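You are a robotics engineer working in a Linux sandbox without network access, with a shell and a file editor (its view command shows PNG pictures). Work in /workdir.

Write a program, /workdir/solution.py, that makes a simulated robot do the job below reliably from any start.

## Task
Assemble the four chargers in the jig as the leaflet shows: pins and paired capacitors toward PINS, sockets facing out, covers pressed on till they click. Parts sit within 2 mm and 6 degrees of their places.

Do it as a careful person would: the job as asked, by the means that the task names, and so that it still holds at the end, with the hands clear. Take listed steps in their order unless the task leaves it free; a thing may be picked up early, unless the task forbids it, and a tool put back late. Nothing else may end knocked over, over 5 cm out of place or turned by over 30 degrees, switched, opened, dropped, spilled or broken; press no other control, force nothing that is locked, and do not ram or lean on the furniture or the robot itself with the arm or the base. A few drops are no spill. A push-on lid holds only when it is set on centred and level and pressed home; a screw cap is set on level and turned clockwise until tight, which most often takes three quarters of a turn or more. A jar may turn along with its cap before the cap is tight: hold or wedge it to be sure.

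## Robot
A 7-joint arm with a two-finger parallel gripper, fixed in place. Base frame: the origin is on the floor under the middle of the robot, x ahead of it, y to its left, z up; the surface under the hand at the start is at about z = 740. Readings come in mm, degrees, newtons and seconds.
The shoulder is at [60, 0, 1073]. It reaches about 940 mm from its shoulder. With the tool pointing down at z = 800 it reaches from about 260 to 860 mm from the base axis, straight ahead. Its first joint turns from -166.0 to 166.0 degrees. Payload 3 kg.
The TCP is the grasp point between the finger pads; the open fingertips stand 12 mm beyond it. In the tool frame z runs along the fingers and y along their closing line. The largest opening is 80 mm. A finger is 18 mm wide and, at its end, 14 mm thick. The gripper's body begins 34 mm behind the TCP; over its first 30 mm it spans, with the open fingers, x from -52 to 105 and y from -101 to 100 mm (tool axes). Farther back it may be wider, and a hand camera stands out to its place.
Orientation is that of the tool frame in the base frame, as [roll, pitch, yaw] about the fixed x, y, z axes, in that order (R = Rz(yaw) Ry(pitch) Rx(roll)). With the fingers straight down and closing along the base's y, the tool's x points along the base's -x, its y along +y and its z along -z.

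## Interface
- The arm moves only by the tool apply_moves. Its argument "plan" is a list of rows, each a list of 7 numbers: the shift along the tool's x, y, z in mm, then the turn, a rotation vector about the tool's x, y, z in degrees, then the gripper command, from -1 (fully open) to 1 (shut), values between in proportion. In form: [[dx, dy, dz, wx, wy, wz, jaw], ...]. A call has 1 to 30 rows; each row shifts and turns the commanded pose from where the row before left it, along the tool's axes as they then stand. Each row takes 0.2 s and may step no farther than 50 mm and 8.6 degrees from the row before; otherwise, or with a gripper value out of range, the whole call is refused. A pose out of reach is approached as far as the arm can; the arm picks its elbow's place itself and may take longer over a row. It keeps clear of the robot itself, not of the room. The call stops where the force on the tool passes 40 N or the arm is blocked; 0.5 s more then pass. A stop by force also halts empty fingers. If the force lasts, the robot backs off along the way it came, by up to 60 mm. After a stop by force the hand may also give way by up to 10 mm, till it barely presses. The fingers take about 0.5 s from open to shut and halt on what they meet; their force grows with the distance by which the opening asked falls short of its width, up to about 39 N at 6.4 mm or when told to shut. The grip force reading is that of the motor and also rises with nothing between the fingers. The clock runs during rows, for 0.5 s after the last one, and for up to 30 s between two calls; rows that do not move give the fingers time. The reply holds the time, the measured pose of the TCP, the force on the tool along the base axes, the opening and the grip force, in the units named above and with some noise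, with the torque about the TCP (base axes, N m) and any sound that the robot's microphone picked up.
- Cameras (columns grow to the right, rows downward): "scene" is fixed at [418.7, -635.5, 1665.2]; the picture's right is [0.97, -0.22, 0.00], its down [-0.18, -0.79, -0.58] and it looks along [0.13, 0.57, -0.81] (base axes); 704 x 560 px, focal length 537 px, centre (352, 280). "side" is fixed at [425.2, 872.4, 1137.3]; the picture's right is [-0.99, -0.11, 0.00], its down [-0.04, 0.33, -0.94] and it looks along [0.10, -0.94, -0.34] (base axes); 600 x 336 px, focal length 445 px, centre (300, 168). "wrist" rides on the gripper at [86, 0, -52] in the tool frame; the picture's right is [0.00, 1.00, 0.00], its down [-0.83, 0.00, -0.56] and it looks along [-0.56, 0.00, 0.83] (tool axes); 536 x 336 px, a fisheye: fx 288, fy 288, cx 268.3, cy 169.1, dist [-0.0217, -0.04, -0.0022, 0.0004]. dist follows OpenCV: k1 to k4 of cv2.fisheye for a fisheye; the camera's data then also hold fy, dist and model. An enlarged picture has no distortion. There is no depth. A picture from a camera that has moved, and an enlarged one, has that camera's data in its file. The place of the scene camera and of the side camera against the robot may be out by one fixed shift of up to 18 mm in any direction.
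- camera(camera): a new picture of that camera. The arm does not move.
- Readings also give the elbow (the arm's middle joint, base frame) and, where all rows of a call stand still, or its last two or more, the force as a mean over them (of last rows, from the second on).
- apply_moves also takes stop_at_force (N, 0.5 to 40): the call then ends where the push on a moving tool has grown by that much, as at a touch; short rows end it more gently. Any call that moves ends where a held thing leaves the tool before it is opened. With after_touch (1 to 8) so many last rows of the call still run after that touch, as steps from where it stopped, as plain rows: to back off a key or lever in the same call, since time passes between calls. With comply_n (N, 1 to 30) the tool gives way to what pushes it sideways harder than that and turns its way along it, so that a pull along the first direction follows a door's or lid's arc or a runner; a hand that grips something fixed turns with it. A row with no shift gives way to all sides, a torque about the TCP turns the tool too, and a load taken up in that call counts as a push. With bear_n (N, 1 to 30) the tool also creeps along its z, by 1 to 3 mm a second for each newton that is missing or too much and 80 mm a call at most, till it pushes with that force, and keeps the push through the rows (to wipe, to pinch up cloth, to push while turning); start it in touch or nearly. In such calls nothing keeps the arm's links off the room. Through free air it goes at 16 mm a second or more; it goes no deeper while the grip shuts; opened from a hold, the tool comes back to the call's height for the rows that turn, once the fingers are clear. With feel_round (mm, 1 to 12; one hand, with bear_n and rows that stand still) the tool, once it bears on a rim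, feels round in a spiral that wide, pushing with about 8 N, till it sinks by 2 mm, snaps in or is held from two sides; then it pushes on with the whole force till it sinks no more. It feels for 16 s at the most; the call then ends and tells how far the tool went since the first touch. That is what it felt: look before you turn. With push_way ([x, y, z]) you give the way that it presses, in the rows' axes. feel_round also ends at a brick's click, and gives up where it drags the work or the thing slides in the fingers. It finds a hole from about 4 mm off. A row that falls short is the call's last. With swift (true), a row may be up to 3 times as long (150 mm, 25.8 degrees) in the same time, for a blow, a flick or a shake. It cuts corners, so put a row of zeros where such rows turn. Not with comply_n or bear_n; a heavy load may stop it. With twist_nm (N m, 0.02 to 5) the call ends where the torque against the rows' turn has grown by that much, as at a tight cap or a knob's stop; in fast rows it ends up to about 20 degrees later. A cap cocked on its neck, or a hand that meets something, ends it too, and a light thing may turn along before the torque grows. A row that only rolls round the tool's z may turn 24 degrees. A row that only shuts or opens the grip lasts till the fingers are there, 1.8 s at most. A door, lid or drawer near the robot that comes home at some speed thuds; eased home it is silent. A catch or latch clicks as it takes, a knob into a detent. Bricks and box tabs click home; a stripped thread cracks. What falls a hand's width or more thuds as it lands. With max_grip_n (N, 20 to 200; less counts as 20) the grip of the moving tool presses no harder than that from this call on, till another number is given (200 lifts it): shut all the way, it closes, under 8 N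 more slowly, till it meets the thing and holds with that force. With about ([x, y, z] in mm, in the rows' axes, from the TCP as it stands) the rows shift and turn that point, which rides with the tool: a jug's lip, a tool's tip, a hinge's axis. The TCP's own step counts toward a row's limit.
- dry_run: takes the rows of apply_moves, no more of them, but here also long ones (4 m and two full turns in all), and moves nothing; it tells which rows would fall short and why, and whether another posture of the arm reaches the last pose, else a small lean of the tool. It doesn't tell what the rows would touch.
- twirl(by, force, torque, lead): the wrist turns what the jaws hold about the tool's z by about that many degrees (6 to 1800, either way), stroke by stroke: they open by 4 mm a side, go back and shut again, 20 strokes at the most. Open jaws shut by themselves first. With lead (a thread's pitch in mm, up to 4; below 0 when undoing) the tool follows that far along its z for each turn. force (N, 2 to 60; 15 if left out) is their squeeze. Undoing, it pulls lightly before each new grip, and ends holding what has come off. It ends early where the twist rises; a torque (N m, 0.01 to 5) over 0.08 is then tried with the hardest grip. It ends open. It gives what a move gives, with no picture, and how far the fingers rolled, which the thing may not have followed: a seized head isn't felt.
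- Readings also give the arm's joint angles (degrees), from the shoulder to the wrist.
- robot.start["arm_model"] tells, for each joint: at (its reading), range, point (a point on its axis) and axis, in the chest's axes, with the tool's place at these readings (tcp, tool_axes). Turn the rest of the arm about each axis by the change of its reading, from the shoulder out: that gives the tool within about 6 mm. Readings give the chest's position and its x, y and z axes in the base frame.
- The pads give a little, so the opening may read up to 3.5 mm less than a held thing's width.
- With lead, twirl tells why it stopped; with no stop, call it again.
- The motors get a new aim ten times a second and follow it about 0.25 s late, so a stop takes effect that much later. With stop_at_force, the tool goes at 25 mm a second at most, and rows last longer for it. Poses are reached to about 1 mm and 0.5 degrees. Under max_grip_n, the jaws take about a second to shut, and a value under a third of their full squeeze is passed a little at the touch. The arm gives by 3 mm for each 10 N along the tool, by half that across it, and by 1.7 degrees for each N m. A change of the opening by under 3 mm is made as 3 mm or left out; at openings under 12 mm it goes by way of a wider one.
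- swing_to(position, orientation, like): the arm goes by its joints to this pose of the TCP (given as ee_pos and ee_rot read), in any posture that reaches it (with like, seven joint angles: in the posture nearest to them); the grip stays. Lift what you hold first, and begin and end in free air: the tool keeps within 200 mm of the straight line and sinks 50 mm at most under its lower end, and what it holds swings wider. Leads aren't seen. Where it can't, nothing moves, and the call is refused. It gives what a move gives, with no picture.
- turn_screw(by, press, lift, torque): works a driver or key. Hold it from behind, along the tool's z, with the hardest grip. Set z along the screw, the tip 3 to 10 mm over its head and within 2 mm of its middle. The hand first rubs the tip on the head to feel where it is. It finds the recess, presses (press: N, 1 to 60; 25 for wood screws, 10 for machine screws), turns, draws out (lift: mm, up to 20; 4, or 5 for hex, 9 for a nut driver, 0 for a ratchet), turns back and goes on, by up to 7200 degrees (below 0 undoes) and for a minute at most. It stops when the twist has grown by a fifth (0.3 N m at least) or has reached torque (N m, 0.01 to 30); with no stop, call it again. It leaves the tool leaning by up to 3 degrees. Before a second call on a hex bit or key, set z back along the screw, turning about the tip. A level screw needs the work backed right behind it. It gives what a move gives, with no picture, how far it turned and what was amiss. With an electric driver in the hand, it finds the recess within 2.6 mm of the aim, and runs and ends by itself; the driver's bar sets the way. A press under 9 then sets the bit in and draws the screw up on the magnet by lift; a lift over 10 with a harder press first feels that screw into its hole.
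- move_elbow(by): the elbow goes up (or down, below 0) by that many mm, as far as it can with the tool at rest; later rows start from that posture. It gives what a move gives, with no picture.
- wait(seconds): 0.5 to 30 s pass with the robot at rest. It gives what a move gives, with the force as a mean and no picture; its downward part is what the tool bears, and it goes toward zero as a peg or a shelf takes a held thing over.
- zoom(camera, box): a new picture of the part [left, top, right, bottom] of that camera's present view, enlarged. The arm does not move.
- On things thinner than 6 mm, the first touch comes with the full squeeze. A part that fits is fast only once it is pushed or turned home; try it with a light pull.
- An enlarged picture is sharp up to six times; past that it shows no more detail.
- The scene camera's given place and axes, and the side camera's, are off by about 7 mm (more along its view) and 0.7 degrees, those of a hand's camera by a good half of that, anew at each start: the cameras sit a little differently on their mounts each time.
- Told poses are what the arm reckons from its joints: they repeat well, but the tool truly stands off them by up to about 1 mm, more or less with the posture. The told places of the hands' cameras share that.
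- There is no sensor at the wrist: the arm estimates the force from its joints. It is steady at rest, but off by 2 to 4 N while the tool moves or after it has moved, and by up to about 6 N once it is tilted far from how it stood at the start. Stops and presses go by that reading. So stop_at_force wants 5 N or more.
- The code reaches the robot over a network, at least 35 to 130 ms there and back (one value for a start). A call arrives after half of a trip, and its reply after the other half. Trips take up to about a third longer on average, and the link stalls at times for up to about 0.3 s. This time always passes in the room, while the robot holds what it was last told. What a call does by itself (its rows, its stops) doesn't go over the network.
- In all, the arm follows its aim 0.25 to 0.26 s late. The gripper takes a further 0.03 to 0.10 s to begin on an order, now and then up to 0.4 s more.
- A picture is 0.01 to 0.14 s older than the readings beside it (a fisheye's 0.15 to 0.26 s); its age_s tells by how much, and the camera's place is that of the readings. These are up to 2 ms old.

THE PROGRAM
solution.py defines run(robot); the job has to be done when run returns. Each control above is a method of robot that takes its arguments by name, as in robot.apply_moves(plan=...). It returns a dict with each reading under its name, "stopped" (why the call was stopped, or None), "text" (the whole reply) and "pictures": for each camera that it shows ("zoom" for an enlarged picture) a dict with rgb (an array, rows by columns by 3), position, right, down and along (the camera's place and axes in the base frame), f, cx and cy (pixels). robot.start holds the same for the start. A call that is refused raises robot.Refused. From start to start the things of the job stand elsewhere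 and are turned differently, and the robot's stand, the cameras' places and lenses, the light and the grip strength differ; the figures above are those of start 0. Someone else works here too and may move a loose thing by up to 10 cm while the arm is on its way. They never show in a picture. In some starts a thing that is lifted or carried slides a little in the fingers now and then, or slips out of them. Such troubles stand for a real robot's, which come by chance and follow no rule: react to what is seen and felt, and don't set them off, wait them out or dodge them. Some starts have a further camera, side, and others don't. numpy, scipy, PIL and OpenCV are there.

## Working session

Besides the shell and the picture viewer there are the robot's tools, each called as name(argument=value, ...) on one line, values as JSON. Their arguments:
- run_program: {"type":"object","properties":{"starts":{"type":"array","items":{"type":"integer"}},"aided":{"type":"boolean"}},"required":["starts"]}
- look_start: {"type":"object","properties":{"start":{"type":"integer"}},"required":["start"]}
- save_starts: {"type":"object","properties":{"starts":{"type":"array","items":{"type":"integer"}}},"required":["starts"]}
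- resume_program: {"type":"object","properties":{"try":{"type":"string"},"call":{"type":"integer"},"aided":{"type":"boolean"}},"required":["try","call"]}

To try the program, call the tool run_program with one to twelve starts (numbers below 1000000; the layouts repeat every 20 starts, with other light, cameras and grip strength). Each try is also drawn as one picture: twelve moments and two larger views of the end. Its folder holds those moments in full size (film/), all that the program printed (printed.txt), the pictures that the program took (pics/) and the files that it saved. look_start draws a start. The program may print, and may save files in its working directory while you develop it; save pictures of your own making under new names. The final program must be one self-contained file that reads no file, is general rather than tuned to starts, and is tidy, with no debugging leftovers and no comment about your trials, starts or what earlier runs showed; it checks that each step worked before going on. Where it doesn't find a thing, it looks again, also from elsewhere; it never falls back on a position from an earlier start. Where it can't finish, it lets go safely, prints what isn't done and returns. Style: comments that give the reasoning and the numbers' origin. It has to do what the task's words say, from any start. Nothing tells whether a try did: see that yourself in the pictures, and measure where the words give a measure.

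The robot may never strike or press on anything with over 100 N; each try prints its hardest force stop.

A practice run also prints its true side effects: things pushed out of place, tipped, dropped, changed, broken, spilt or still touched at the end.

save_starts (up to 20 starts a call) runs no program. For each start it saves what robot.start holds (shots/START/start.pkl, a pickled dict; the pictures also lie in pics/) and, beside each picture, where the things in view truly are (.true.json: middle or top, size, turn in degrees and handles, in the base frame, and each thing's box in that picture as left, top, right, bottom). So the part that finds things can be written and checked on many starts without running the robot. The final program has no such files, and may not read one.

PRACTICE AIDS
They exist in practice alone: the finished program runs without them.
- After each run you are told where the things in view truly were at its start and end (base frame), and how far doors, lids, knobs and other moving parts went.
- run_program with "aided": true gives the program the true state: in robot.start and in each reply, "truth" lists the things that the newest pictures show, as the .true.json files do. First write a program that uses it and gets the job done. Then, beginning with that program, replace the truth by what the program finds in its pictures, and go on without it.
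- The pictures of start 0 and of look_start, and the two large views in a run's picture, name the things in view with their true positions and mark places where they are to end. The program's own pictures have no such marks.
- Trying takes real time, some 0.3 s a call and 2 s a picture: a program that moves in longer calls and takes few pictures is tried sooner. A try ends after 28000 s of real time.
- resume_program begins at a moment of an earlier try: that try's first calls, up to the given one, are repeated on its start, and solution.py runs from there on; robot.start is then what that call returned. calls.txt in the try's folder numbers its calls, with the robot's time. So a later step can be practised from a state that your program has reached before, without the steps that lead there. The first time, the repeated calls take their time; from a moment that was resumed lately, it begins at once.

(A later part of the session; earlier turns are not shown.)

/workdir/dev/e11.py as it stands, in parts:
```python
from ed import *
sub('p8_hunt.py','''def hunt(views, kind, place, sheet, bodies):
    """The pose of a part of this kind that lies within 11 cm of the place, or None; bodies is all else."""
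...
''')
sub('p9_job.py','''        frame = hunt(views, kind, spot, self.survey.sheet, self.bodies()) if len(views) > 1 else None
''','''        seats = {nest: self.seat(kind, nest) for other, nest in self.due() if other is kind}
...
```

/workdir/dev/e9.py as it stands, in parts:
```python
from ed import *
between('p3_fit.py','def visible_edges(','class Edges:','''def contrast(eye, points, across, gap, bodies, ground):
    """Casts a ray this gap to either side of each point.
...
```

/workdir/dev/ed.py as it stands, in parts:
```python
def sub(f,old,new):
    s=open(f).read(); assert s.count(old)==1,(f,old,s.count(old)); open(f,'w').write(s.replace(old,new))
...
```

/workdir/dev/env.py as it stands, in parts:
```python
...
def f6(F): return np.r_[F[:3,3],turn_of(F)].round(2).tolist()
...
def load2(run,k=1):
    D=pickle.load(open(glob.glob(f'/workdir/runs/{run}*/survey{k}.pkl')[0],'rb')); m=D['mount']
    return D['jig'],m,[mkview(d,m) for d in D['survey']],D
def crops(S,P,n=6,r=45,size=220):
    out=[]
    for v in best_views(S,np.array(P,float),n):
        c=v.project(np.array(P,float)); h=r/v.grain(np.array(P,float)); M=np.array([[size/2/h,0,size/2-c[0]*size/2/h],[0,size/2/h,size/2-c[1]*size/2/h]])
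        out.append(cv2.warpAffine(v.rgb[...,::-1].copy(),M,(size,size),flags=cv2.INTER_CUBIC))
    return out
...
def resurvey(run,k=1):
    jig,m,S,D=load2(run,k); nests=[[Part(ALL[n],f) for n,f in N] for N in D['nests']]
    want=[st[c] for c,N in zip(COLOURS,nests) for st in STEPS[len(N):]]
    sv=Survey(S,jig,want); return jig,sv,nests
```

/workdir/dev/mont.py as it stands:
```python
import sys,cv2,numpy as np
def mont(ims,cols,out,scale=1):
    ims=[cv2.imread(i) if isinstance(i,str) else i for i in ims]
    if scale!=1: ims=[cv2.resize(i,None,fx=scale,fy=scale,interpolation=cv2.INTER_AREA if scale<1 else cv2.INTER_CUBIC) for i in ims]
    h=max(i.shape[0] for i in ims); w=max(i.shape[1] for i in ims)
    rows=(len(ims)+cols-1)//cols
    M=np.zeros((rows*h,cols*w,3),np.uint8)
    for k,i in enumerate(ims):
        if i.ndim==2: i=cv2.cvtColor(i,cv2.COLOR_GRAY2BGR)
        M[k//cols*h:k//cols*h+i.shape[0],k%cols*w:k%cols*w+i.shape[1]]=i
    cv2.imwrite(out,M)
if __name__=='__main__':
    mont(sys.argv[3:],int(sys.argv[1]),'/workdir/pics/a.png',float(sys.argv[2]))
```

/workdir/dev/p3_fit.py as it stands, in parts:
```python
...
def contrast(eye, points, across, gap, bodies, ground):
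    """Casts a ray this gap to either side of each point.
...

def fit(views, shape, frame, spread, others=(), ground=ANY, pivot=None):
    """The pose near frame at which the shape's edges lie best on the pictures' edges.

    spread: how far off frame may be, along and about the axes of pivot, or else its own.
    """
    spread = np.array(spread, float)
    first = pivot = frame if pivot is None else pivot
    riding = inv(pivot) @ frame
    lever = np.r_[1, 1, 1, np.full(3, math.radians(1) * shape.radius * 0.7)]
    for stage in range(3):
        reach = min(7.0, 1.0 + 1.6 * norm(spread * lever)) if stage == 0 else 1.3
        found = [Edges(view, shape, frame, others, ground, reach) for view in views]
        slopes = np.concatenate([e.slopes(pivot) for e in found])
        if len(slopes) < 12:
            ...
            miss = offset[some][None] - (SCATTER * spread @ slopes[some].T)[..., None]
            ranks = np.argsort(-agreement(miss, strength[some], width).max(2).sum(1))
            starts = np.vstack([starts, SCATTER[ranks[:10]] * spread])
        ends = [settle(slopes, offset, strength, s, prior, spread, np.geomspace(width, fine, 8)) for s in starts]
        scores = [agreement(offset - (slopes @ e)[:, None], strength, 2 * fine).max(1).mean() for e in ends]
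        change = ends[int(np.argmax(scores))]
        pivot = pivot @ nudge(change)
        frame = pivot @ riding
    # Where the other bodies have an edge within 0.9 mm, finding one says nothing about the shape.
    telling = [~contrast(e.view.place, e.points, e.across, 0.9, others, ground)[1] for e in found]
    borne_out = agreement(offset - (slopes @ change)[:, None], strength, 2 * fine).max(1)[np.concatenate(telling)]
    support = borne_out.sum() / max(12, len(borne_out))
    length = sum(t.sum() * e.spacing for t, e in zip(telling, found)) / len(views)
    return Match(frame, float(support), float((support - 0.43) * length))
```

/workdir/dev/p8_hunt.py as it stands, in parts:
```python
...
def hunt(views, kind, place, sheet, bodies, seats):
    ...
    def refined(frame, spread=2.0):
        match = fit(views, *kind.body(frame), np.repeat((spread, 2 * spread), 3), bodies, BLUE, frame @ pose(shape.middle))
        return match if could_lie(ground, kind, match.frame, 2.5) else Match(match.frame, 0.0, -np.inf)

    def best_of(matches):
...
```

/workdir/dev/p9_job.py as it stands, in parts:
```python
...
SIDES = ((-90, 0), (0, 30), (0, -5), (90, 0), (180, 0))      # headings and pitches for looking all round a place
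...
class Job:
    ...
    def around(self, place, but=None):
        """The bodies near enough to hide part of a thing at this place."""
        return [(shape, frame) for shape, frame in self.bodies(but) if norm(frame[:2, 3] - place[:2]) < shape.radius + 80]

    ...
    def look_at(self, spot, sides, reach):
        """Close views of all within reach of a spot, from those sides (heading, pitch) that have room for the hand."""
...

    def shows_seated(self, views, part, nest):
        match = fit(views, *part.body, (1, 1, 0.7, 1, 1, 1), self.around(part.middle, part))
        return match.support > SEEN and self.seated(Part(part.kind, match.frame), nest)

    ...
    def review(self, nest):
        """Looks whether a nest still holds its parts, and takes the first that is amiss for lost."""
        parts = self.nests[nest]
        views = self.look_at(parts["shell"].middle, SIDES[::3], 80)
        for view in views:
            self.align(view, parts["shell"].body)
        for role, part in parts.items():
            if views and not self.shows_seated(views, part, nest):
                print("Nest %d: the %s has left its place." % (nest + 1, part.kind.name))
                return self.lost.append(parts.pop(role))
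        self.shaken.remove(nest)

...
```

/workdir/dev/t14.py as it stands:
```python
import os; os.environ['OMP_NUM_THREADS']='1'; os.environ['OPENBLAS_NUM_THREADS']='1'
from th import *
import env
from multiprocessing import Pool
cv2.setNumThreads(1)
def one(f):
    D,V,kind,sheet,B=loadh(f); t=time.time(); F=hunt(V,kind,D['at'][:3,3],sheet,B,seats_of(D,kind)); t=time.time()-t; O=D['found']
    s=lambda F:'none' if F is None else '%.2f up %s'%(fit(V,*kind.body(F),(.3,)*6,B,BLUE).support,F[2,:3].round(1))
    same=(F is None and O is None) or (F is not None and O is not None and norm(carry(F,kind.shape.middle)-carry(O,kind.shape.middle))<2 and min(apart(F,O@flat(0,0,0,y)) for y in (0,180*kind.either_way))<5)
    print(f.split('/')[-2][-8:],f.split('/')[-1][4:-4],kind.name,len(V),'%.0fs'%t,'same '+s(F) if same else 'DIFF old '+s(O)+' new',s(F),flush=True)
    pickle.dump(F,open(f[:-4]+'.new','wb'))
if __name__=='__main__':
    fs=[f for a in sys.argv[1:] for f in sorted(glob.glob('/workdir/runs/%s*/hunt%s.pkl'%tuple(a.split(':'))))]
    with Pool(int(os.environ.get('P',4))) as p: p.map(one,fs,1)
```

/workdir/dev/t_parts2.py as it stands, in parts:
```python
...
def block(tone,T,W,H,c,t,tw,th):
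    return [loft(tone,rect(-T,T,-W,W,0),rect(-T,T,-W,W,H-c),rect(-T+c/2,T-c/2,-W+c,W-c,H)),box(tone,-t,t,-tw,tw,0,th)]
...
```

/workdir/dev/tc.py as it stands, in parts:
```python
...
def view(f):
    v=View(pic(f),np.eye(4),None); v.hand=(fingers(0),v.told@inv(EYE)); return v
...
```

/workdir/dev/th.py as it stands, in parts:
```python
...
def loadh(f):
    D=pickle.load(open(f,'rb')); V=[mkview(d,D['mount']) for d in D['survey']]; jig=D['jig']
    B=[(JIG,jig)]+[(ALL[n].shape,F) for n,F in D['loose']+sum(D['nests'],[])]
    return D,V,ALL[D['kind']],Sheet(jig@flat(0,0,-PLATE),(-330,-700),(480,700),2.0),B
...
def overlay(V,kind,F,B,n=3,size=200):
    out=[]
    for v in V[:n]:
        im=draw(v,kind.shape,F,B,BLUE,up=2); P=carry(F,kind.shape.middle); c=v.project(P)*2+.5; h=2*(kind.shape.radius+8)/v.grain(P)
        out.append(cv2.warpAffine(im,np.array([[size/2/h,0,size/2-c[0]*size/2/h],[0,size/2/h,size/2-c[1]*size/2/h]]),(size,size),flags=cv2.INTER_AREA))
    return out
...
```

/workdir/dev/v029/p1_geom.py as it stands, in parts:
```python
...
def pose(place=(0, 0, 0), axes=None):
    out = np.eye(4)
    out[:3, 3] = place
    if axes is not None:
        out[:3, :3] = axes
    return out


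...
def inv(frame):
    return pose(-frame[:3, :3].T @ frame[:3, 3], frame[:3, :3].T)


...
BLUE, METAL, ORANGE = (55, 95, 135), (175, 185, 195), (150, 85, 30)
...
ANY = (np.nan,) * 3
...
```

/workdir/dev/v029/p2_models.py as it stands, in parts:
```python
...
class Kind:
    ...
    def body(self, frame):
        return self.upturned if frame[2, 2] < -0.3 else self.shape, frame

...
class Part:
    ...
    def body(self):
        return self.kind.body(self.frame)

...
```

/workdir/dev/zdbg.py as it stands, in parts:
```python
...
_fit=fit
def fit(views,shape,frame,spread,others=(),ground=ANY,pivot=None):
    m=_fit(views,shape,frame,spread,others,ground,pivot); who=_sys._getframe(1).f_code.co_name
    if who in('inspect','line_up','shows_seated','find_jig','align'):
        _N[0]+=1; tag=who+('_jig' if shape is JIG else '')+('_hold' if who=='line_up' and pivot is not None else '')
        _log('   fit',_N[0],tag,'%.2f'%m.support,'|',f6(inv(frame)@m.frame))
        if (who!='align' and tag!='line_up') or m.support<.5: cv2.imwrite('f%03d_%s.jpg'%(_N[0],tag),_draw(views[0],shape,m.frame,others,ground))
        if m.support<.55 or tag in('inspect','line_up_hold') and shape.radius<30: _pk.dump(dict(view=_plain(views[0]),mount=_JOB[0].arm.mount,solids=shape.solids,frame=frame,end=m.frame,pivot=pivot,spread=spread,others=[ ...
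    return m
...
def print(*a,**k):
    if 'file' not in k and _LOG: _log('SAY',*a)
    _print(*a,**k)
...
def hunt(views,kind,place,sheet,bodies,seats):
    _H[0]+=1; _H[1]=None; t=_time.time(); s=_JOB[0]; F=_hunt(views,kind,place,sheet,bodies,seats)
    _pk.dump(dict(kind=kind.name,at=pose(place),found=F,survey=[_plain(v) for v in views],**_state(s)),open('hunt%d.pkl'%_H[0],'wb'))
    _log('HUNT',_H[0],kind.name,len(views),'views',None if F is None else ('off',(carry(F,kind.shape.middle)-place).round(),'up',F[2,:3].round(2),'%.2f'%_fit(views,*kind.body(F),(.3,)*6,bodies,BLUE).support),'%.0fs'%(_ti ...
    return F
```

```bash
cd /workdir/dev; cat > e12.py <<'EOF'
from ed import *
sub('p3_fit.py','ground=ANY, pivot=None):','ground=ANY, pivot=None, wary=False):')
sub('p3_fit.py','''    spread: how far off frame may be, along and about the axes of pivot, or else its own.
''','''    spread: how far off frame may be, along and about the axes of pivot, or else its own.
    wary: edges within 0.9 mm of the other bodies' earn nothing, or an empty slot would pass for its block.
''')
sub('p3_fit.py','''    # Where the other bodies have an edge within 0.9 mm, finding one says nothing about the shape.
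    telling = [~contrast(e.view.place, e.points, e.across, 0.9, others, ground)[1] for e in found]
''','''    telling = [~contrast(e.view.place, e.points, e.across, 0.9, others if wary else (), ground)[1] for e in found]
''')
sub('p8_hunt.py','''        match = fit(views, *kind.body(frame), np.repeat((spread, 2 * spread), 3), bodies, BLUE, frame @ pose(shape.middle))
''','''        match = fit(views, *kind.body(frame), np.repeat((spread, 2 * spread), 3), bodies, BLUE,
                    frame @ pose(shape.middle), wary=True)
''')
sub('p9_job.py','''    def shows_seated(self, views, part, nest):
        match = fit(views, *part.body, (1, 1, 0.7, 1, 1, 1), self.around(part.middle, part))
''','''    def shows_seated(self, views, part, nest, wary=False):
        match = fit(views, *part.body, (1, 1, 0.7, 1, 1, 1), self.around(part.middle, part), wary=wary)
''')
sub('p9_job.py','not self.shows_seated(views, part, nest):','not self.shows_seated(views, part, nest, wary=True):')
sub('p9_job.py','self.look_at(parts["shell"].middle, SIDES[::3], 80)','self.look_at(parts["shell"].middle, SIDES[:4], 80)')
sub('zdbg.py','''def fit(views,shape,frame,spread,others=(),ground=ANY,pivot=None):
    m=_fit(views,shape,frame,spread,others,ground,pivot)''','''def fit(views,shape,frame,spread,others=(),ground=ANY,pivot=None,wary=False):
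    m=_fit(views,shape,frame,spread,others,ground,pivot,wary)''')
sub('zdbg.py','(.3,)*6,bodies,BLUE).support','(.3,)*6,bodies,BLUE,None,True).support')
sub('t14.py','(.3,)*6,B,BLUE).support','(.3,)*6,B,BLUE,None,True).support')
EOF
python3 e12.py; sed -n 250,275p /workdir/runs/030_start158/log.txt >/dev/null; grep -n -A22 'PINCH \[ 733' /workdir/runs/030_start158/log.txt | cut -c1-150
```

```text
139:[249 440]  PINCH [ 733. -493.  752.] price 26 at [24. -7. 25.] line -22 pitch 30 roll 0 w 22
140-[251 452]    steered [-0.59  0.15 -0.78] [ 0.13 -0.12  0.04]
141-[254 456]   picked w 21.1
142-[254 456]  SET DOWN [ 464. -517.  741.] up [-0.  0.  1.] pitch 28 roll 0 tcp z 767 0s
143-[257 465]     mv set_down z 766.2 err [ 0.1 -0.   1.7] 0.4 F [-2.4, 1.8, 4.9] 21.1
144-[261 472]    fit 60 inspect 0.72 | 0.7 1.2 -0.0 -0.0 0.0 -0.3
145-[261 472]  grip [ 465. -518.  751.] price 0 at [-8. -3. 24.] line 0 pitch -0 roll 0 w 18
146-[263 474]    steered [ 0.17 -0.36  0.11] [-0.1   0.01 -0.13]
147-[266 479]   picked w 17.5
148-[269 486]    fit 61 line_up_hold 0.62 | 2.9 -0.5 2.8 -0.1 -2.5 0.7
149-[269 486]    fit 62 align_jig 0.91 | 0.0 -0.5 0.4 -0.0 -0.0 0.0
150-[269 486]    fit 63 line_up 0.83 | -0.2 -0.1 0.0 0.0 -0.0 0.0
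151-[269 486]  SET DOWN [ 464. -517.  741.] up [-0. -0.  1.] pitch -4 roll 0 tcp z 764 7s
152-[271 496]   ! stopped in row 8: the force on the tool changed by as much as was asked; the commanded pos   17.5 [ 458. -511.  767.]
153-[271 498]     mv set_down z 767.2 err [0. 0. 0.] 0.0 F [0.0, 1.0, -0.1] 17.5
154-[275 504]    fit 64 inspect 0.71 | -1.7 0.8 0.0 0.0 0.0 -0.7
155-[275 504]  grip [ 464. -515.  751.] price 1 at [-8. -3. 24.] line 0 pitch -0 roll -0 w 18
156-[277 506]    steered [-0.11  0.02  0.76] [0.22 0.01 0.14]
157-[280 511]   picked w 17.8
158-[282 517]     mv go z 811.5 err [-0.1 -0.5  2.2] 0.7 F [1.4, 0.6, -0.7] 17.5
159-[283 517]    fit 65 line_up_hold 0.62 | 1.6 -0.6 -0.9 -0.5 -1.1 0.0
160-[283 517]    fit 66 align_jig 0.90 | -0.1 -0.3 0.3 -0.0 -0.0 0.0
161-[283 517]    fit 67 line_up 0.89 | 0.2 -0.0 -0.0 -0.0 0.0 0.0
```

```bash
cd /workdir/dev; mkdir -p v030; cp p*.py z*.py v030/; ./build.sh p[1-9]_*.py zdbg.py zdrop.py
```

```text
(no output)
```

run_program(starts=[169,174,176,179,167,163])

```text
start 169: the program ran to its end; ended at 2941 s after 1305 calls; force stops 1, the hardest at 40 N; side effects: none; picture: runs/031_start169/film.png
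truly, at the start (base frame, mm): white lower shell middle [498.0, 140.0, 747.0], turned -91.0 degrees; charger board middle [463.0, 324.0, 749.0], turned 142.0 degrees; flat pin block middle [483.0, 6.0, 749.0], turned -17.0 degrees; white socket block middle [503.0, -243.0, 749.0], turned -77.0 degrees; white lower shell middle [549.0, 235.0, 747.0], turned -95.0 degrees; charger board middle [440.0, -423.0, 749.0], turned 67.0 degrees; flat pin block middle [620.0, -282.0, 749.0], turned 99.0 degrees; white socket block middle [736.0, -167.0, 749.0], turned 172.0 degrees; black lower shell middle [619.0, 148.0, 747.0], turned -90.0 degrees; charger board middle [642.0, 365.0, 749.0], turned 146.0 degrees; round pin block middle [475.0, -85.0, 749.0], turned -53.0 degrees; black socket block middle [886.0, 172.0, 749.0], turned -10.0 degrees; black lower shell middle [765.0, 169.0, 747.0], turned 101.0 degrees; charger board middle [724.0, -445.0, 749.0], turned 133.0 degrees; round pin block middle [786.0, -31.0, 749.0], turned -41.0 degrees; black socket block middle [822.0, 58.0, 749.0], turned 57.0 degrees
truly, at the end (base frame, mm): white lower shell middle [600.0, -34.0, 757.0], turned 90.0 degrees; charger board middle [600.0, -107.0, 761.0], turned -90.0 degrees; flat pin block middle [654.0, -35.0, 762.0], turned -90.0 degrees; white socket block middle [554.0, -35.0, 762.0], turned 90.0 degrees; white lower shell middle [600.0, 38.0, 757.0], turned 90.0 degrees; charger board middle [600.0, -35.0, 761.0], turned -90.0 degrees; flat pin block middle [654.0, 37.0, 762.0], turned -90.0 degrees; white socket block middle [555.0, 37.0, 762.0], turned 90.0 degrees; black lower shell middle [600.0, -178.0, 757.0], turned -90.0 degrees; charger board middle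 [600.0, 37.0, 761.0], turned -90.0 degrees; round pin block middle [664.0, -178.0, 762.0], turned -90.0 degrees; black socket block middle [554.0, -177.0, 762.0], turned 90.0 degrees; black lower shell middle [600.0, -107.0, 757.0], turned 90.0 degrees; charger board middle [600.0, -177.0, 761.0], turned -90.0 degrees; round pin block middle [665.0, -107.0, 762.0], turned -90.0 degrees; black socket block middle [555.0, -106.0, 762.0], turned 90.0 degrees
Setback: the white shell is not where it was.
Setback: the arm was stopped: DROP forced.
Setback: the arm was stopped: DROP forced.
Setback: the arm was stopped: DROP forced.
Setback: the arm was stopped: DROP forced.
Setback: the arm was stopped: DROP forced.
Setback: the arm was stopped: DROP forced.
Setback: the arm was stopped: DROP forced.
Setback: the arm was stopped: DROP forced.
Setback: the arm was stopped: DROP forced.
Setback: the arm was stopped: DROP forced.
Setback: the arm was stopped: DROP forced.
Setback: the arm was stopped: DROP forced.
Setback: the arm was stopped: DROP forced.
Setback: the arm was stopped: DROP forced.
Setback: the arm was stopped: DROP forced.
Setback: the arm was stopped: DROP forced.
Setback: the arm was stopped: DROP forced.
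Setback: the arm was stopped: DROP forced.
Nest 1: assembled.
Nest 2: assembled.
Nest 3: assembled.
Nest 4: assembled.

start 174: the program ran to its end; ended at 1958 s after 976 calls; force stops 0; side effects: none; picture: runs/031_start174/film.png
truly, at the start (base frame, mm): white lower shell middle [310.0, 596.0, 747.0], turned -42.0 degrees; charger board middle [122.0, 513.0, 749.0], turned -51.0 degrees; flat pin block middle [639.0, 458.0, 749.0], turned -166.0 degrees; white socket block middle [410.0, 350.0, 749.0], turned -5.0 degrees; white lower shell middle [242.0, 846.0, 747.0], turned 129.0 degrees; charger board middle [637.0, 75.0, 749.0], turned 86.0 degrees; flat pin block middle [552.0, 546.0, 749.0], turned 129.0 degrees; white socket block middle [606.0, 563.0, 749.0], turned 124.0 degrees; black lower shell middle [415.0, 677.0, 747.0], turned -43.0 degrees; charger board middle [232.0, 681.0, 749.0], turned -156.0 degrees; round pin block middle [744.0, 472.0, 749.0], turned 22.0 degrees; black socket block middle [460.0, 615.0, 749.0], turned 132.0 degrees; black lower shell middle [333.0, 766.0, 747.0], turned -44.0 degrees; charger board middle [811.0, 230.0, 749.0], turned 123.0 degrees; round pin block middle [531.0, 672.0, 749.0], turned -1.0 degrees; black socket block middle [331.0, 361.0, 749.0], turned -94.0 degrees
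truly, at the end (base frame, mm): white lower shell middle [398.0, 522.0, 757.0], turned 135.0 degrees; charger board middle [499.0, 421.0, 761.0], turned -45.0 degrees; flat pin block middle [487.0, 509.0, 762.0], turned -45.0 degrees; white socket block middle [417.0, 438.0, 762.0], turned 135.0 degrees; white lower shell middle [449.0, 471.0, 757.0], turned -45.0 degrees; charger board middle [398.0, 522.0, 761.0], turned -45.0 degrees; flat pin block middle [436.0, 560.0, 762.0], turned -45.0 degrees; white socket block middle [366.0, 489.0, 762.0], turned 135.0 degrees; black lower shell middle [499.0, 421.0, 757.0], turned 135.0 degrees; charger board middle [449.0, 470.0, 761.0], turned -45.0 degrees; round pin block middle [595.0, 415.0, 762.0], turned -45.0 degrees; black socket block middle [467.0, 389.0, 762.0], turned 135.0 degrees; black lower shell middle [550.0, 370.0, 757.0], turned -45.0 degrees; charger board middle [550.0, 369.0, 761.0], turned -45.0 degrees; round pin block middle [545.0, 466.0, 762.0], turned -45.0 degrees; black socket block middle [518.0, 338.0, 762.0], turned 135.0 degrees
Setback: the arm was stopped: DROP forced.
Setback: the arm was stopped: DROP forced.
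Setback: the arm was stopped: DROP forced.
Setback: the arm was stopped: DROP forced.
Setback: the arm was stopped: DROP forced.
Setback: the arm was stopped: DROP forced.
Setback: the arm was stopped: DROP forced.
Setback: the arm was stopped: DROP forced.
Setback: the arm was stopped: DROP forced.
Setback: the arm was stopped: DROP forced.
Setback: the arm was stopped: DROP forced.
Nest 1: assembled.
Nest 2: assembled.
Nest 3: assembled.
Nest 4: assembled.

start 176: the program ran to its end; ended at 3334 s after 1439 calls; force stops 0; side effects: none; picture: runs/031_start176/film.png
truly, at the start (base frame, mm): white lower shell middle [609.0, 241.0, 747.0], turned -158.0 degrees; charger board middle [403.0, 358.0, 749.0], turned 84.0 degrees; flat pin block middle [444.0, -62.0, 749.0], turned 66.0 degrees; white socket block middle [784.0, -102.0, 749.0], turned 101.0 degrees; white lower shell middle [417.0, 187.0, 747.0], turned -130.0 degrees; charger board middle [617.0, -402.0, 749.0], turned -66.0 degrees; flat pin block middle [823.0, -238.0, 749.0], turned -42.0 degrees; white socket block middle [497.0, -67.0, 749.0], turned -76.0 degrees; black lower shell middle [824.0, 240.0, 747.0], turned -170.0 degrees; charger board middle [621.0, 429.0, 749.0], turned 174.0 degrees; round pin block middle [787.0, 75.0, 749.0], turned -97.0 degrees; black socket block middle [385.0, 3.0, 749.0], turned -64.0 degrees; black lower shell middle [723.0, 281.0, 747.0], turned -88.0 degrees; charger board middle [745.0, -384.0, 749.0], turned 70.0 degrees; round pin block middle [736.0, 209.0, 749.0], turned 36.0 degrees; black socket block middle [698.0, -74.0, 749.0], turned 78.0 degrees
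truly, at the end (base frame, mm): white lower shell middle [600.0, 88.0, 757.0], turned 90.0 degrees; charger board middle [600.0, -57.0, 761.0], turned -90.0 degrees; flat pin block middle [654.0, 88.0, 762.0], turned -90.0 degrees; white socket block middle [555.0, 88.0, 762.0], turned 90.0 degrees; white lower shell middle [600.0, 16.0, 757.0], turned 90.0 degrees; charger board middle [601.0, 87.0, 761.0], turned -90.0 degrees; flat pin block middle [654.0, 16.0, 762.0], turned -90.0 degrees; white socket block middle [555.0, 16.0, 762.0], turned 90.0 degrees; black lower shell middle [600.0, -128.0, 757.0], turned 90.0 degrees; charger board middle [601.0, 16.0, 761.0], turned -90.0 degrees; round pin block middle [664.0, -57.0, 762.0], turned -90.0 degrees; black socket block middle [555.0, -129.0, 762.0], turned 90.0 degrees; black lower shell middle [600.0, -56.0, 757.0], turned -90.0 degrees; charger board middle [600.0, -129.0, 761.0], turned -90.0 degrees; round pin block middle [665.0, -128.0, 762.0], turned -90.0 degrees; black socket block middle [555.0, -57.0, 762.0], turned 89.0 degrees
Setback: the arm was stopped: DROP forced.
Setback: the arm was stopped: DROP forced.
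Setback: the arm was stopped: DROP forced.
Setback: the arm was stopped: stopped in row 12: the held thing left the tool; the commanded pose is now the measured one.
Setback: the arm was stopped: DROP forced.
Setback: the arm was stopped: DROP forced.
Setback: the arm was stopped: DROP forced.
Setback: the arm was stopped: stopped in row 4: the held thing left the tool; the commanded pose is now the measured one.
Setback: the arm was stopped: DROP forced.
Setback: the arm was stopped: DROP forced.
Setback: the arm was stopped: stopped in row 3: the held thing left the tool; the commanded pose is now the measured one.
Setback: the arm was stopped: DROP forced.
Setback: the arm was stopped: DROP forced.
Setback: the arm was stopped: DROP forced.
Setback: the arm was stopped: stopped in row 9: the held thing left the tool; the commanded pose is now the measured one.
Setback: the black socket block is not where it was.
Setback: the black socket block is not where it was.
Setback: the arm was stopped: DROP forced.
Setback: the arm was stopped: DROP forced.
Setback: the arm was stopped: DROP forced.
Setback: the arm was stopped: DROP forced.
Nest 1: assembled.
Nest 2: assembled.
Nest 3: assembled.
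Nest 4: assembled.

start 179: the program crashed; ended at 3186 s after 1453 calls; force stops 0; side effects: none; picture: runs/031_start179/film.png
truly, at the start (base frame, mm): white lower shell middle [421.0, 664.0, 747.0], turned 131.0 degrees; charger board middle [219.0, 567.0, 749.0], turned -49.0 degrees; flat pin block middle [628.0, 617.0, 749.0], turned -67.0 degrees; white socket block middle [562.0, 691.0, 749.0], turned -29.0 degrees; white lower shell middle [283.0, 520.0, 747.0], turned -29.0 degrees; charger board middle [734.0, 7.0, 749.0], turned -58.0 degrees; flat pin block middle [784.0, 277.0, 749.0], turned 113.0 degrees; white socket block middle [331.0, 457.0, 749.0], turned 134.0 degrees; black lower shell middle [202.0, 699.0, 747.0], turned 84.0 degrees; charger board middle [331.0, 790.0, 749.0], turned -76.0 degrees; round pin block middle [529.0, 613.0, 749.0], turned 130.0 degrees; black socket block middle [681.0, 481.0, 749.0], turned 32.0 degrees; black lower shell middle [320.0, 377.0, 747.0], turned -137.0 degrees; charger board middle [806.0, 149.0, 749.0], turned 177.0 degrees; round pin block middle [601.0, 553.0, 749.0], turned -36.0 degrees; black socket block middle [429.0, 233.0, 749.0], turned -144.0 degrees
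truly, at the end (base frame, mm): white lower shell middle [469.0, 451.0, 757.0], turned 135.0 degrees; charger board middle [519.0, 401.0, 761.0], turned -45.0 degrees; flat pin block middle [557.0, 439.0, 762.0], turned -45.0 degrees; white socket block middle [487.0, 369.0, 762.0], turned 135.0 degrees; white lower shell middle [519.0, 401.0, 757.0], turned -45.0 degrees; charger board middle [571.0, 349.0, 761.0], turned -45.0 degrees; flat pin block middle [507.0, 489.0, 762.0], turned -45.0 degrees; white socket block middle [436.0, 419.0, 762.0], turned 135.0 degrees; black lower shell middle [571.0, 349.0, 757.0], turned -45.0 degrees; charger board middle [621.0, 298.0, 761.0], turned -45.0 degrees; round pin block middle [665.0, 344.0, 762.0], turned -44.0 degrees; black socket block middle [539.0, 317.0, 762.0], turned 135.0 degrees; black lower shell middle [621.0, 298.0, 757.0], turned 136.0 degrees; charger board middle [469.0, 450.0, 761.0], turned -45.0 degrees; round pin block middle [616.0, 394.0, 762.0], turned -45.0 degrees; black socket block middle [589.0, 266.0, 762.0], turned 136.0 degrees
Setback: the arm was stopped: DROP forced.
Setback: the arm was stopped: DROP forced.
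Setback: the arm was stopped: DROP forced.
Setback: the arm was stopped: DROP forced.
Setback: the board is not where it was.
Setback: the arm was stopped: DROP forced.
Setback: the arm was stopped: DROP forced.
Setback: the arm was stopped: DROP forced.
Setback: the arm was stopped: DROP forced.
Setback: the arm was stopped: DROP forced.
Setback: the arm was stopped: DROP forced.
Setback: the arm was stopped: DROP forced.
Setback: the arm was stopped: DROP forced.
Setback: the arm was stopped: DROP forced.
Setback: the arm was stopped: DROP forced.
Setback: the arm was stopped: DROP forced.
Setback: the arm was stopped: DROP forced.
Setback: the black cover cannot be reached.
Setback: the black cover cannot be reached.
Setback: the black cover cannot be reached.
Setback: the black cover cannot be reached.
Setback: the black cover cannot be reached.
Setback: the black cover cannot be reached.
Nest 1: assembled.
Nest 2: assembled.
Nest 3: assembled.
Nest 4: not done, it lacks black cover.
Traceback (most recent call last):
  File "solution.py", line 2111, in run
    def run(robot): _run(_Dropper(robot))
                    ~~~~^^^^^^^^^^^^^^^^^
  File "solution.py", line 1996, in run
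    job.work()
    ~~~~~~~~^^
  File "solution.py", line 1973, in work
    self.add(*step)
    ~~~~~~~~^^^^^^^
  File "solution.py", line 2030, in g
    if before: before(self,*a,**k)
               ~~~~~~^^^^^^^^^^^^^
  File "solution.py", line 2060, in _add
    if _GO[k,n]>ABORT: _log('SAY ABORT'); raise SystemError('dev abort')
                                          ^^^^^^^^^^^^^^^^^^^^^^^^^^^^^^
SystemError: dev abort

start 167: the program ran to its end; ended at 2381 s after 1107 calls; force stops 0; side effects: none; picture: runs/031_start167/film.png
truly, at the start (base frame, mm): white lower shell middle [277.0, 433.0, 747.0], turned 176.0 degrees; charger board middle [145.0, 493.0, 749.0], turned 90.0 degrees; flat pin block middle [544.0, 650.0, 749.0], turned -53.0 degrees; white socket block middle [365.0, 551.0, 749.0], turned 55.0 degrees; white lower shell middle [308.0, 669.0, 747.0], turned -27.0 degrees; charger board middle [712.0, 91.0, 749.0], turned 118.0 degrees; flat pin block middle [530.0, 554.0, 749.0], turned 128.0 degrees; white socket block middle [366.0, 384.0, 749.0], turned -179.0 degrees; black lower shell middle [636.0, 530.0, 747.0], turned 41.0 degrees; charger board middle [455.0, 681.0, 749.0], turned 154.0 degrees; round pin block middle [579.0, 600.0, 749.0], turned -46.0 degrees; black socket block middle [539.0, 718.0, 749.0], turned -59.0 degrees; black lower shell middle [142.0, 718.0, 747.0], turned 156.0 degrees; charger board middle [857.0, 209.0, 749.0], turned -49.0 degrees; round pin block middle [691.0, 430.0, 749.0], turned -4.0 degrees; black socket block middle [798.0, 264.0, 749.0], turned -21.0 degrees
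truly, at the end (base frame, mm): white lower shell middle [484.0, 436.0, 757.0], turned -45.0 degrees; charger board middle [536.0, 385.0, 761.0], turned -45.0 degrees; flat pin block middle [522.0, 474.0, 762.0], turned -45.0 degrees; white socket block middle [401.0, 455.0, 762.0], turned 135.0 degrees; white lower shell middle [433.0, 487.0, 757.0], turned 135.0 degrees; charger board middle [433.0, 487.0, 761.0], turned -45.0 degrees; flat pin block middle [471.0, 525.0, 762.0], turned -45.0 degrees; white socket block middle [451.0, 404.0, 762.0], turned 135.0 degrees; black lower shell middle [586.0, 334.0, 757.0], turned -45.0 degrees; charger board middle [484.0, 436.0, 761.0], turned -45.0 degrees; round pin block middle [581.0, 430.0, 762.0], turned -46.0 degrees; black socket block middle [554.0, 301.0, 762.0], turned 135.0 degrees; black lower shell middle [535.0, 385.0, 757.0], turned -45.0 degrees; charger board middle [587.0, 334.0, 761.0], turned -45.0 degrees; round pin block middle [632.0, 379.0, 762.0], turned -45.0 degrees; black socket block middle [503.0, 353.0, 762.0], turned 135.0 degrees
Setback: the arm was stopped: DROP forced.
Setback: the arm was stopped: DROP forced.
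Setback: the arm was stopped: stopped in row 26: the held thing left the tool; the commanded pose is now the measured one.
Setback: the arm was stopped: DROP forced.
Setback: the arm was stopped: stopped in row 2: the held thing left the tool; the commanded pose is now the measured one.
Setback: the arm was stopped: DROP forced.
Setback: the arm was stopped: DROP forced.
Setback: the arm was stopped: DROP forced.
Setback: the arm was stopped: DROP forced.
Setback: the arm was stopped: DROP forced.
Setback: the arm was stopped: DROP forced.
Setback: the arm was stopped: DROP forced.
Setback: the arm was stopped: DROP forced.
Setback: the arm was stopped: DROP forced.
Setback: the arm was stopped: DROP forced.
Nest 1: assembled.
Nest 2: assembled.
Nest 3: assembled.
Nest 4: assembled.

start 163: the program crashed; ended at 2594 s after 1093 calls; force stops 0; side effects: none; picture: runs/031_start163/film.png
truly, at the start (base frame, mm): white lower shell middle [451.0, 182.0, 747.0], turned 95.0 degrees; charger board middle [478.0, 455.0, 749.0], turned -62.0 degrees; flat pin block middle [845.0, -252.0, 749.0], turned 53.0 degrees; white socket block middle [806.0, 174.0, 749.0], turned -66.0 degrees; white lower shell middle [416.0, 313.0, 747.0], turned 91.0 degrees; charger board middle [595.0, -326.0, 749.0], turned 87.0 degrees; flat pin block middle [814.0, -84.0, 749.0], turned -139.0 degrees; white socket block middle [484.0, 97.0, 749.0], turned 175.0 degrees; black lower shell middle [613.0, 299.0, 747.0], turned -20.0 degrees; charger board middle [696.0, 490.0, 749.0], turned 109.0 degrees; round pin block middle [770.0, 91.0, 749.0], turned -89.0 degrees; black socket block middle [754.0, 191.0, 749.0], turned -172.0 degrees; black lower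 shell middle [744.0, 279.0, 747.0], turned 79.0 degrees; charger board middle [589.0, -259.0, 749.0], turned 73.0 degrees; round pin block middle [787.0, 15.0, 749.0], turned 39.0 degrees; black socket block middle [718.0, 14.0, 749.0], turned -65.0 degrees
truly, at the end (base frame, mm): white lower shell middle [600.0, 138.0, 757.0], turned -90.0 degrees; charger board middle [599.0, 138.0, 761.0], turned -91.0 degrees; flat pin block middle [654.0, 66.0, 762.0], turned -90.0 degrees; white socket block middle [554.0, 138.0, 762.0], turned 90.0 degrees; white lower shell middle [600.0, 66.0, 757.0], turned -90.0 degrees; charger board middle [600.0, -6.0, 761.0], turned -90.0 degrees; flat pin block middle [653.0, 138.0, 762.0], turned -90.0 degrees; white socket block middle [554.0, 66.0, 762.0], turned 90.0 degrees; black lower shell middle [600.0, -78.0, 757.0], turned -90.0 degrees; charger board middle [600.0, -79.0, 761.0], turned -90.0 degrees; round pin block middle [664.0, -6.0, 762.0], turned -90.0 degrees; black socket block middle [555.0, -78.0, 762.0], turned 90.0 degrees; black lower shell middle [600.0, -6.0, 757.0], turned 90.0 degrees; charger board middle [600.0, 65.0, 761.0], turned -90.0 degrees; round pin block middle [664.0, -78.0, 762.0], turned -90.0 degrees; black socket block middle [554.0, -6.0, 762.0], turned 90.0 degrees
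Setback: the arm was stopped: DROP forced.
Setback: the arm was stopped: DROP forced.
Setback: the arm was stopped: DROP forced.
Setback: the arm was stopped: DROP forced.
Setback: the arm was stopped: DROP forced.
Setback: the arm was stopped: DROP forced.
Setback: the arm was stopped: stopped in row 24: the held thing left the tool; the commanded pose is now the measured one.
Setback: the arm was stopped: DROP forced.
Setback: the arm was stopped: DROP forced.
Setback: the arm was stopped: DROP forced.
Setback: the white cover cannot be reached.
Setback: the white cover cannot be reached.
Setback: the white cover cannot be reached.
Setback: the white cover cannot be reached.
Setback: the white cover cannot be reached.
Setback: the white cover cannot be reached.
Setback: the white cover cannot be reached.
Nest 1: assembled.
Nest 2: not done, it lacks white cover.
Nest 3: not done, it lacks black cover.
Nest 4: not done, it lacks black cover.
Traceback (most recent call last):
  File "solution.py", line 2111, in run
    def run(robot): _run(_Dropper(robot))
                    ~~~~^^^^^^^^^^^^^^^^^
  File "solution.py", line 1996, in run
    job.work()
    ~~~~~~~~^^
  File "solution.py", line 1973, in work
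    self.add(*step)
    ~~~~~~~~^^^^^^^
  File "solution.py", line 2030, in g
    if before: before(self,*a,**k)
               ~~~~~~^^^^^^^^^^^^^
  File "solution.py", line 2060, in _add
    if _GO[k,n]>ABORT: _log('SAY ABORT'); raise SystemError('dev abort')
                                          ^^^^^^^^^^^^^^^^^^^^^^^^^^^^^^
SystemError: dev abort
```

```bash
cd /workdir/dev; for s in 179 163; do echo "## $s"; grep -h 'SAY\|JAMMED\|  ! \|survey\|PINCH\|SET DOWN\|HUNT\|== ' /workdir/runs/031_start$s/log.txt | tail -32 | grep -v 'None snap\|assembled' | cut -c1-140| head -16; done; grep -B6 -A3 'force on the tool pass\|40 N\|exceed' /workdir/runs/031_start169/log.txt | cut -c1-150 | head -30
```

```text
## 179
[1097 2477] ==  white cover 2
[1120 2541] ==  black cover 3
[1130 2553]   ! DROP forced   0.0 [673. 373. 809.]
[1130 2556] SAY Setback: the arm was stopped: DROP forced.
[1144 2580] HUNT 20 black cover 4 views ('off', array([13.,  5.,  2.]), 'up', array([-0.14,  0.  ,  0.99]), '0.80') 33s
[1165 2659] ==  black cover 3
[1187 2696] ==  black cover 4
[1187 2696] SAY Setback: the black cover cannot be reached.
[1230 2772] survey 1 of 1 []
[1230 2772] ==  black cover 4
[1230 2772] SAY Setback: the black cover cannot be reached.
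[1274 2854] survey 1 of 1 []
[1274 2854] ==  black cover 4
[1274 2854] SAY Setback: the black cover cannot be reached.
[1318 2935] survey 1 of 1 []
[1318 2935] ==  black cover 4
## 163
[937 1982]   ! DROP forced   0.0 [599. 137. 811.]
[937 1987] SAY Setback: the arm was stopped: DROP forced.
[954 2014] HUNT 14 white cover 5 views ('off', array([  7., -23.,  16.]), 'up', array([-0.  , -0.53,  0.85]), '0.77') 70s
[967 2068] ==  white cover 1
[967 2068] SAY Setback: the white cover cannot be reached.
[982 2126] HUNT 15 white cover 5 views ('off', array([-0., -0., 16.]), 'up', array([ 0.  , -0.54,  0.84]), '0.75') 48s
[995 2181] ==  white cover 1
[1019 2221] ==  white cover 2
[1019 2221] SAY Setback: the white cover cannot be reached.
[1030 2275] HUNT 16 white cover 5 views ('off', array([-0., -2., 16.]), 'up', array([ 0.  , -0.54,  0.84]), '0.72') 59s
[1030 2275] ==  white cover 2
[1030 2275] SAY Setback: the white cover cannot be reached.
[1042 2331] HUNT 17 white cover 5 views ('off', array([-0., -0., 16.]), 'up', array([-0.  , -0.53,  0.85]), '0.75') 59s
[1042 2331] ==  white cover 2
[1042 2331] SAY Setback: the white cover cannot be reached.
[1054 2388] HUNT 18 white cover 5 views ('off', array([ 0.,  0., 16.]), 'up', array([-0.  ,  0.54,  0.84]), '0.73') 58s
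[519 1139]  PINCH [ 655. -266.  756.] price 20 at [-2.  5. 22.] line -90 pitch -18 roll 0 w 68
[521 1141]    steered [ 0.3  -0.54 -0.13] [ 0.14 -0.02  0.06]
[524 1145]   picked w 66.6
[524 1145]  SET DOWN [ 542. -338.  739.] up [0. 0. 1.] pitch 4 roll 0 tcp z 761 0s
[527 1152]   ! stopped in row 8: the force on the tool changed by as much as was asked; the commanded pos   66.6 [ 547. -334.  761.]
[527 1154]     mv set_down z 760.8 err [0. 0. 0.] 0.0 F [-0.2, 0.3, 1.9] 66.6
[528 1154]   ! stopped in row 1: the force on the tool passed its limit at 40 N (the readings are from af   73.6 [ 547. -334.  761.]
[532 1164]    fit 109 inspect 0.71 | 1.9 1.3 -0.1 -0.0 0.0 0.5
[532 1164]  grip [ 544. -339.  749.] price 0 at [-8. -3. 24.] line 0 pitch -0 roll 0 w 18
[534 1166]    steered [ 0.26  0.52 -0.07] [-0.   -0.    0.12]
```

```bash
cd /workdir/dev; cat > t23.py <<'EOF'
from th import *
import env
jig,sv,nests=resurvey('031_start179',2)
D=load2('031_start179',2)[3]; print([(n,f6(F)) for n,F in D['loose']]); D1=load2('031_start179',1)[3]; print([(n,f6(F)) for n,F in D1['loose'] if 'cover' in n])
F=D['loose'][0][1]; ims=crops(sv.views,F[:3,3],3,120,400)
D,V,kind,sheet,B=loadh('/workdir/runs/031_start163/hunt16.pkl'); F=D['found']; print(f6(inv(D['jig'])@F))
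ims+=overlay(V,kind,F,B,5,400)[::2]
mont(ims,3,'/workdir/pics/a.png')
EOF
python3 t23.py; sed -n '/^\[524 1145\]   picked/,/^\[532/p' /workdir/runs/031_start169/log.txt | cut -c1-200; grep -n '^52[6-9]\b\|^530\b' /workdir/runs/031_start169/calls.txt | cut -c1-400
```

```text
[('black cover', [904.54, 226.27, 740.15, -0.0, -0.0, 89.42])]
[('white cover', [631.9, 180.16, 739.63, 0.0, 0.0, -150.43]), ('white cover', [678.29, 82.68, 739.67, -0.0, -0.0, 29.48]), ('black cover', [777.66, 384.1, 739.76, 0.0, -0.0, 52.65]), ('black cover', [905.0, 226.56, 739.7, -0.0, -0.0, 89.42])]
[0.73, 49.43, 10.15, -32.45, -0.14, 0.38]
[524 1145]   picked w 66.6
[524 1145]  SET DOWN [ 542. -338.  739.] up [0. 0. 1.] pitch 4 roll 0 tcp z 761 0s
[527 1152]   ! stopped in row 8: the force on the tool changed by as much as was asked; the commanded pos   66.6 [ 547. -334.  761.]
[527 1154]     mv set_down z 760.8 err [0. 0. 0.] 0.0 F [-0.2, 0.3, 1.9] 66.6
[528 1154]   ! stopped in row 1: the force on the tool passed its limit at 40 N (the readings are from af   73.6 [ 547. -334.  761.]
[532 1164]    fit 109 inspect 0.71 | 1.9 1.3 -0.1 -0.0 0.0 0.5
526:526 1151.6 s apply_moves
527:527 1153.9 s apply_moves
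528:528 1154.8 s apply_moves
529:529 1156.6 s apply_moves
530:530 1158.7 s apply_moves
```

View /workdir/pics/a.png

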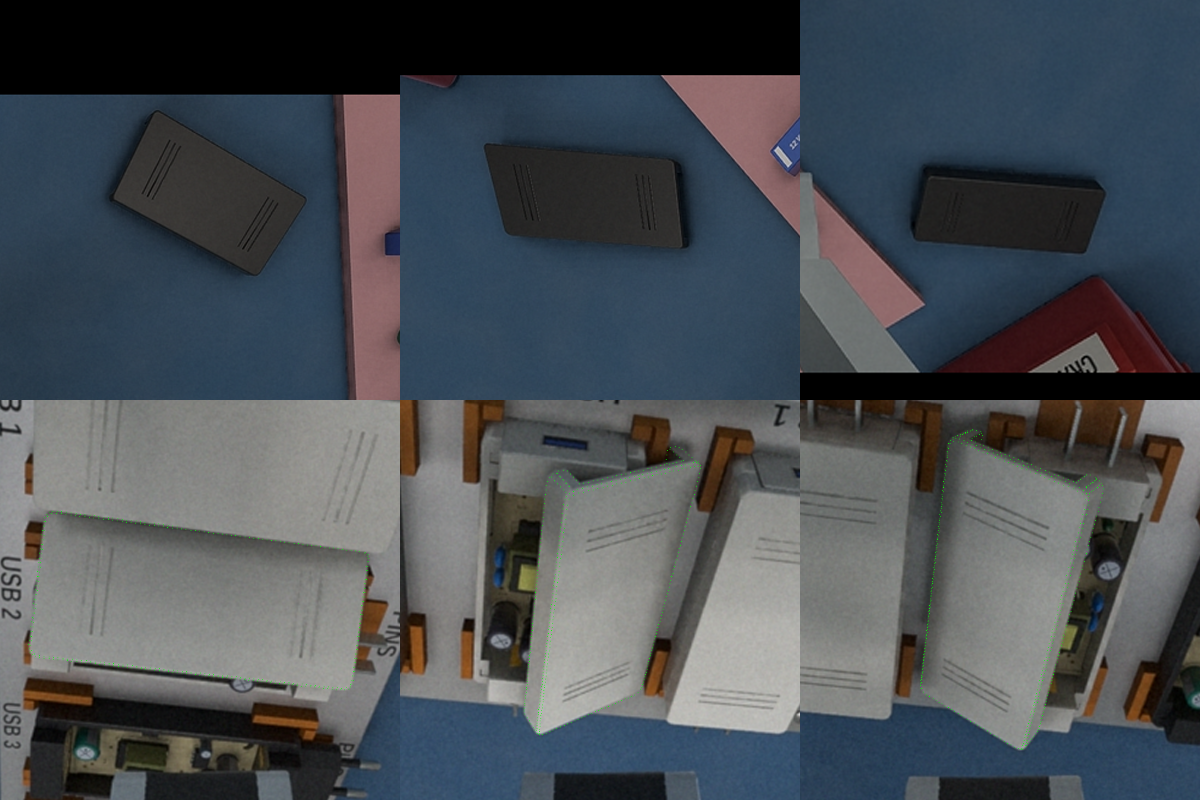

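```bash
cd /workdir/dev; ls /workdir/runs/031_start169 | head -5; ls /workdir/runs/031_start169/pics | sed -n '1,3p'; grep -B12 '^\[519 1139\]  PINCH' /workdir/runs/031_start169/log.txt | cut -c1-170; cat > t24.py <<'EOF'
import cv2,glob
from mont import mont
d='/workdir/runs/031_start169/'
ims=[cv2.imread(f) for f in sorted(glob.glob(d+'f10[89]_*.jpg'))]
ims=[cv2.resize(i,(600,int(600*i.shape[0]/i.shape[1]))) for i in ims]
mont(ims,2,'/workdir/pics/a.png')
EOF
python3 t24.py; grep 'fit 10[6-9]' /workdir/runs/031_start169/log.txt
```

```text
calls.txt
f001_find_jig_jig.jpg
f002.pkl
f002_inspect.jpg
f003_inspect.jpg
000_scene.json
000_scene.png
000_side.json
[483 1015]    steered [ 0.35  0.59 -0.09] [ 0.07 -0.07 -0.26]
[486 1020]   picked w 17.5
[489 1022]   ! DROP forced   0.0 [ 632. -232.  805.]
[489 1027] SAY Setback: the arm was stopped: DROP forced.
[504 1059] HUNT 7 board 4 views ('off', array([ 0., -3.,  7.]), 'up', array([0.  , 0.38, 0.93]), '0.78') 61s
[504 1059] REVIEW 4
[517 1112]    fit 104 align_jig 0.90 | -0.3 -0.1 0.3 -0.0 0.0 0.0
[517 1112]    fit 105 align_jig 0.91 | 0.0 0.1 -0.2 0.0 0.0 -0.0
[517 1112]    fit 106 align_jig 0.92 | -0.0 0.0 -0.3 -0.0 0.0 0.0
[517 1112]    fit 107 align_jig 0.92 | -0.0 0.1 0.1 0.0 0.0 -0.0
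[517 1112]    fit 108 shows_seated 0.82 | 0.1 0.3 -0.1 -0.1 0.1 0.0
[517 1112] ==  board 4
[519 1139]  PINCH [ 655. -266.  756.] price 20 at [-2.  5. 22.] line -90 pitch -18 roll 0 w 68
[517 1112]    fit 106 align_jig 0.92 | -0.0 0.0 -0.3 -0.0 0.0 0.0
[517 1112]    fit 107 align_jig 0.92 | -0.0 0.1 0.1 0.0 0.0 -0.0
[517 1112]    fit 108 shows_seated 0.82 | 0.1 0.3 -0.1 -0.1 0.1 0.0
[532 1164]    fit 109 inspect 0.71 | 1.9 1.3 -0.1 -0.0 0.0 0.5
```

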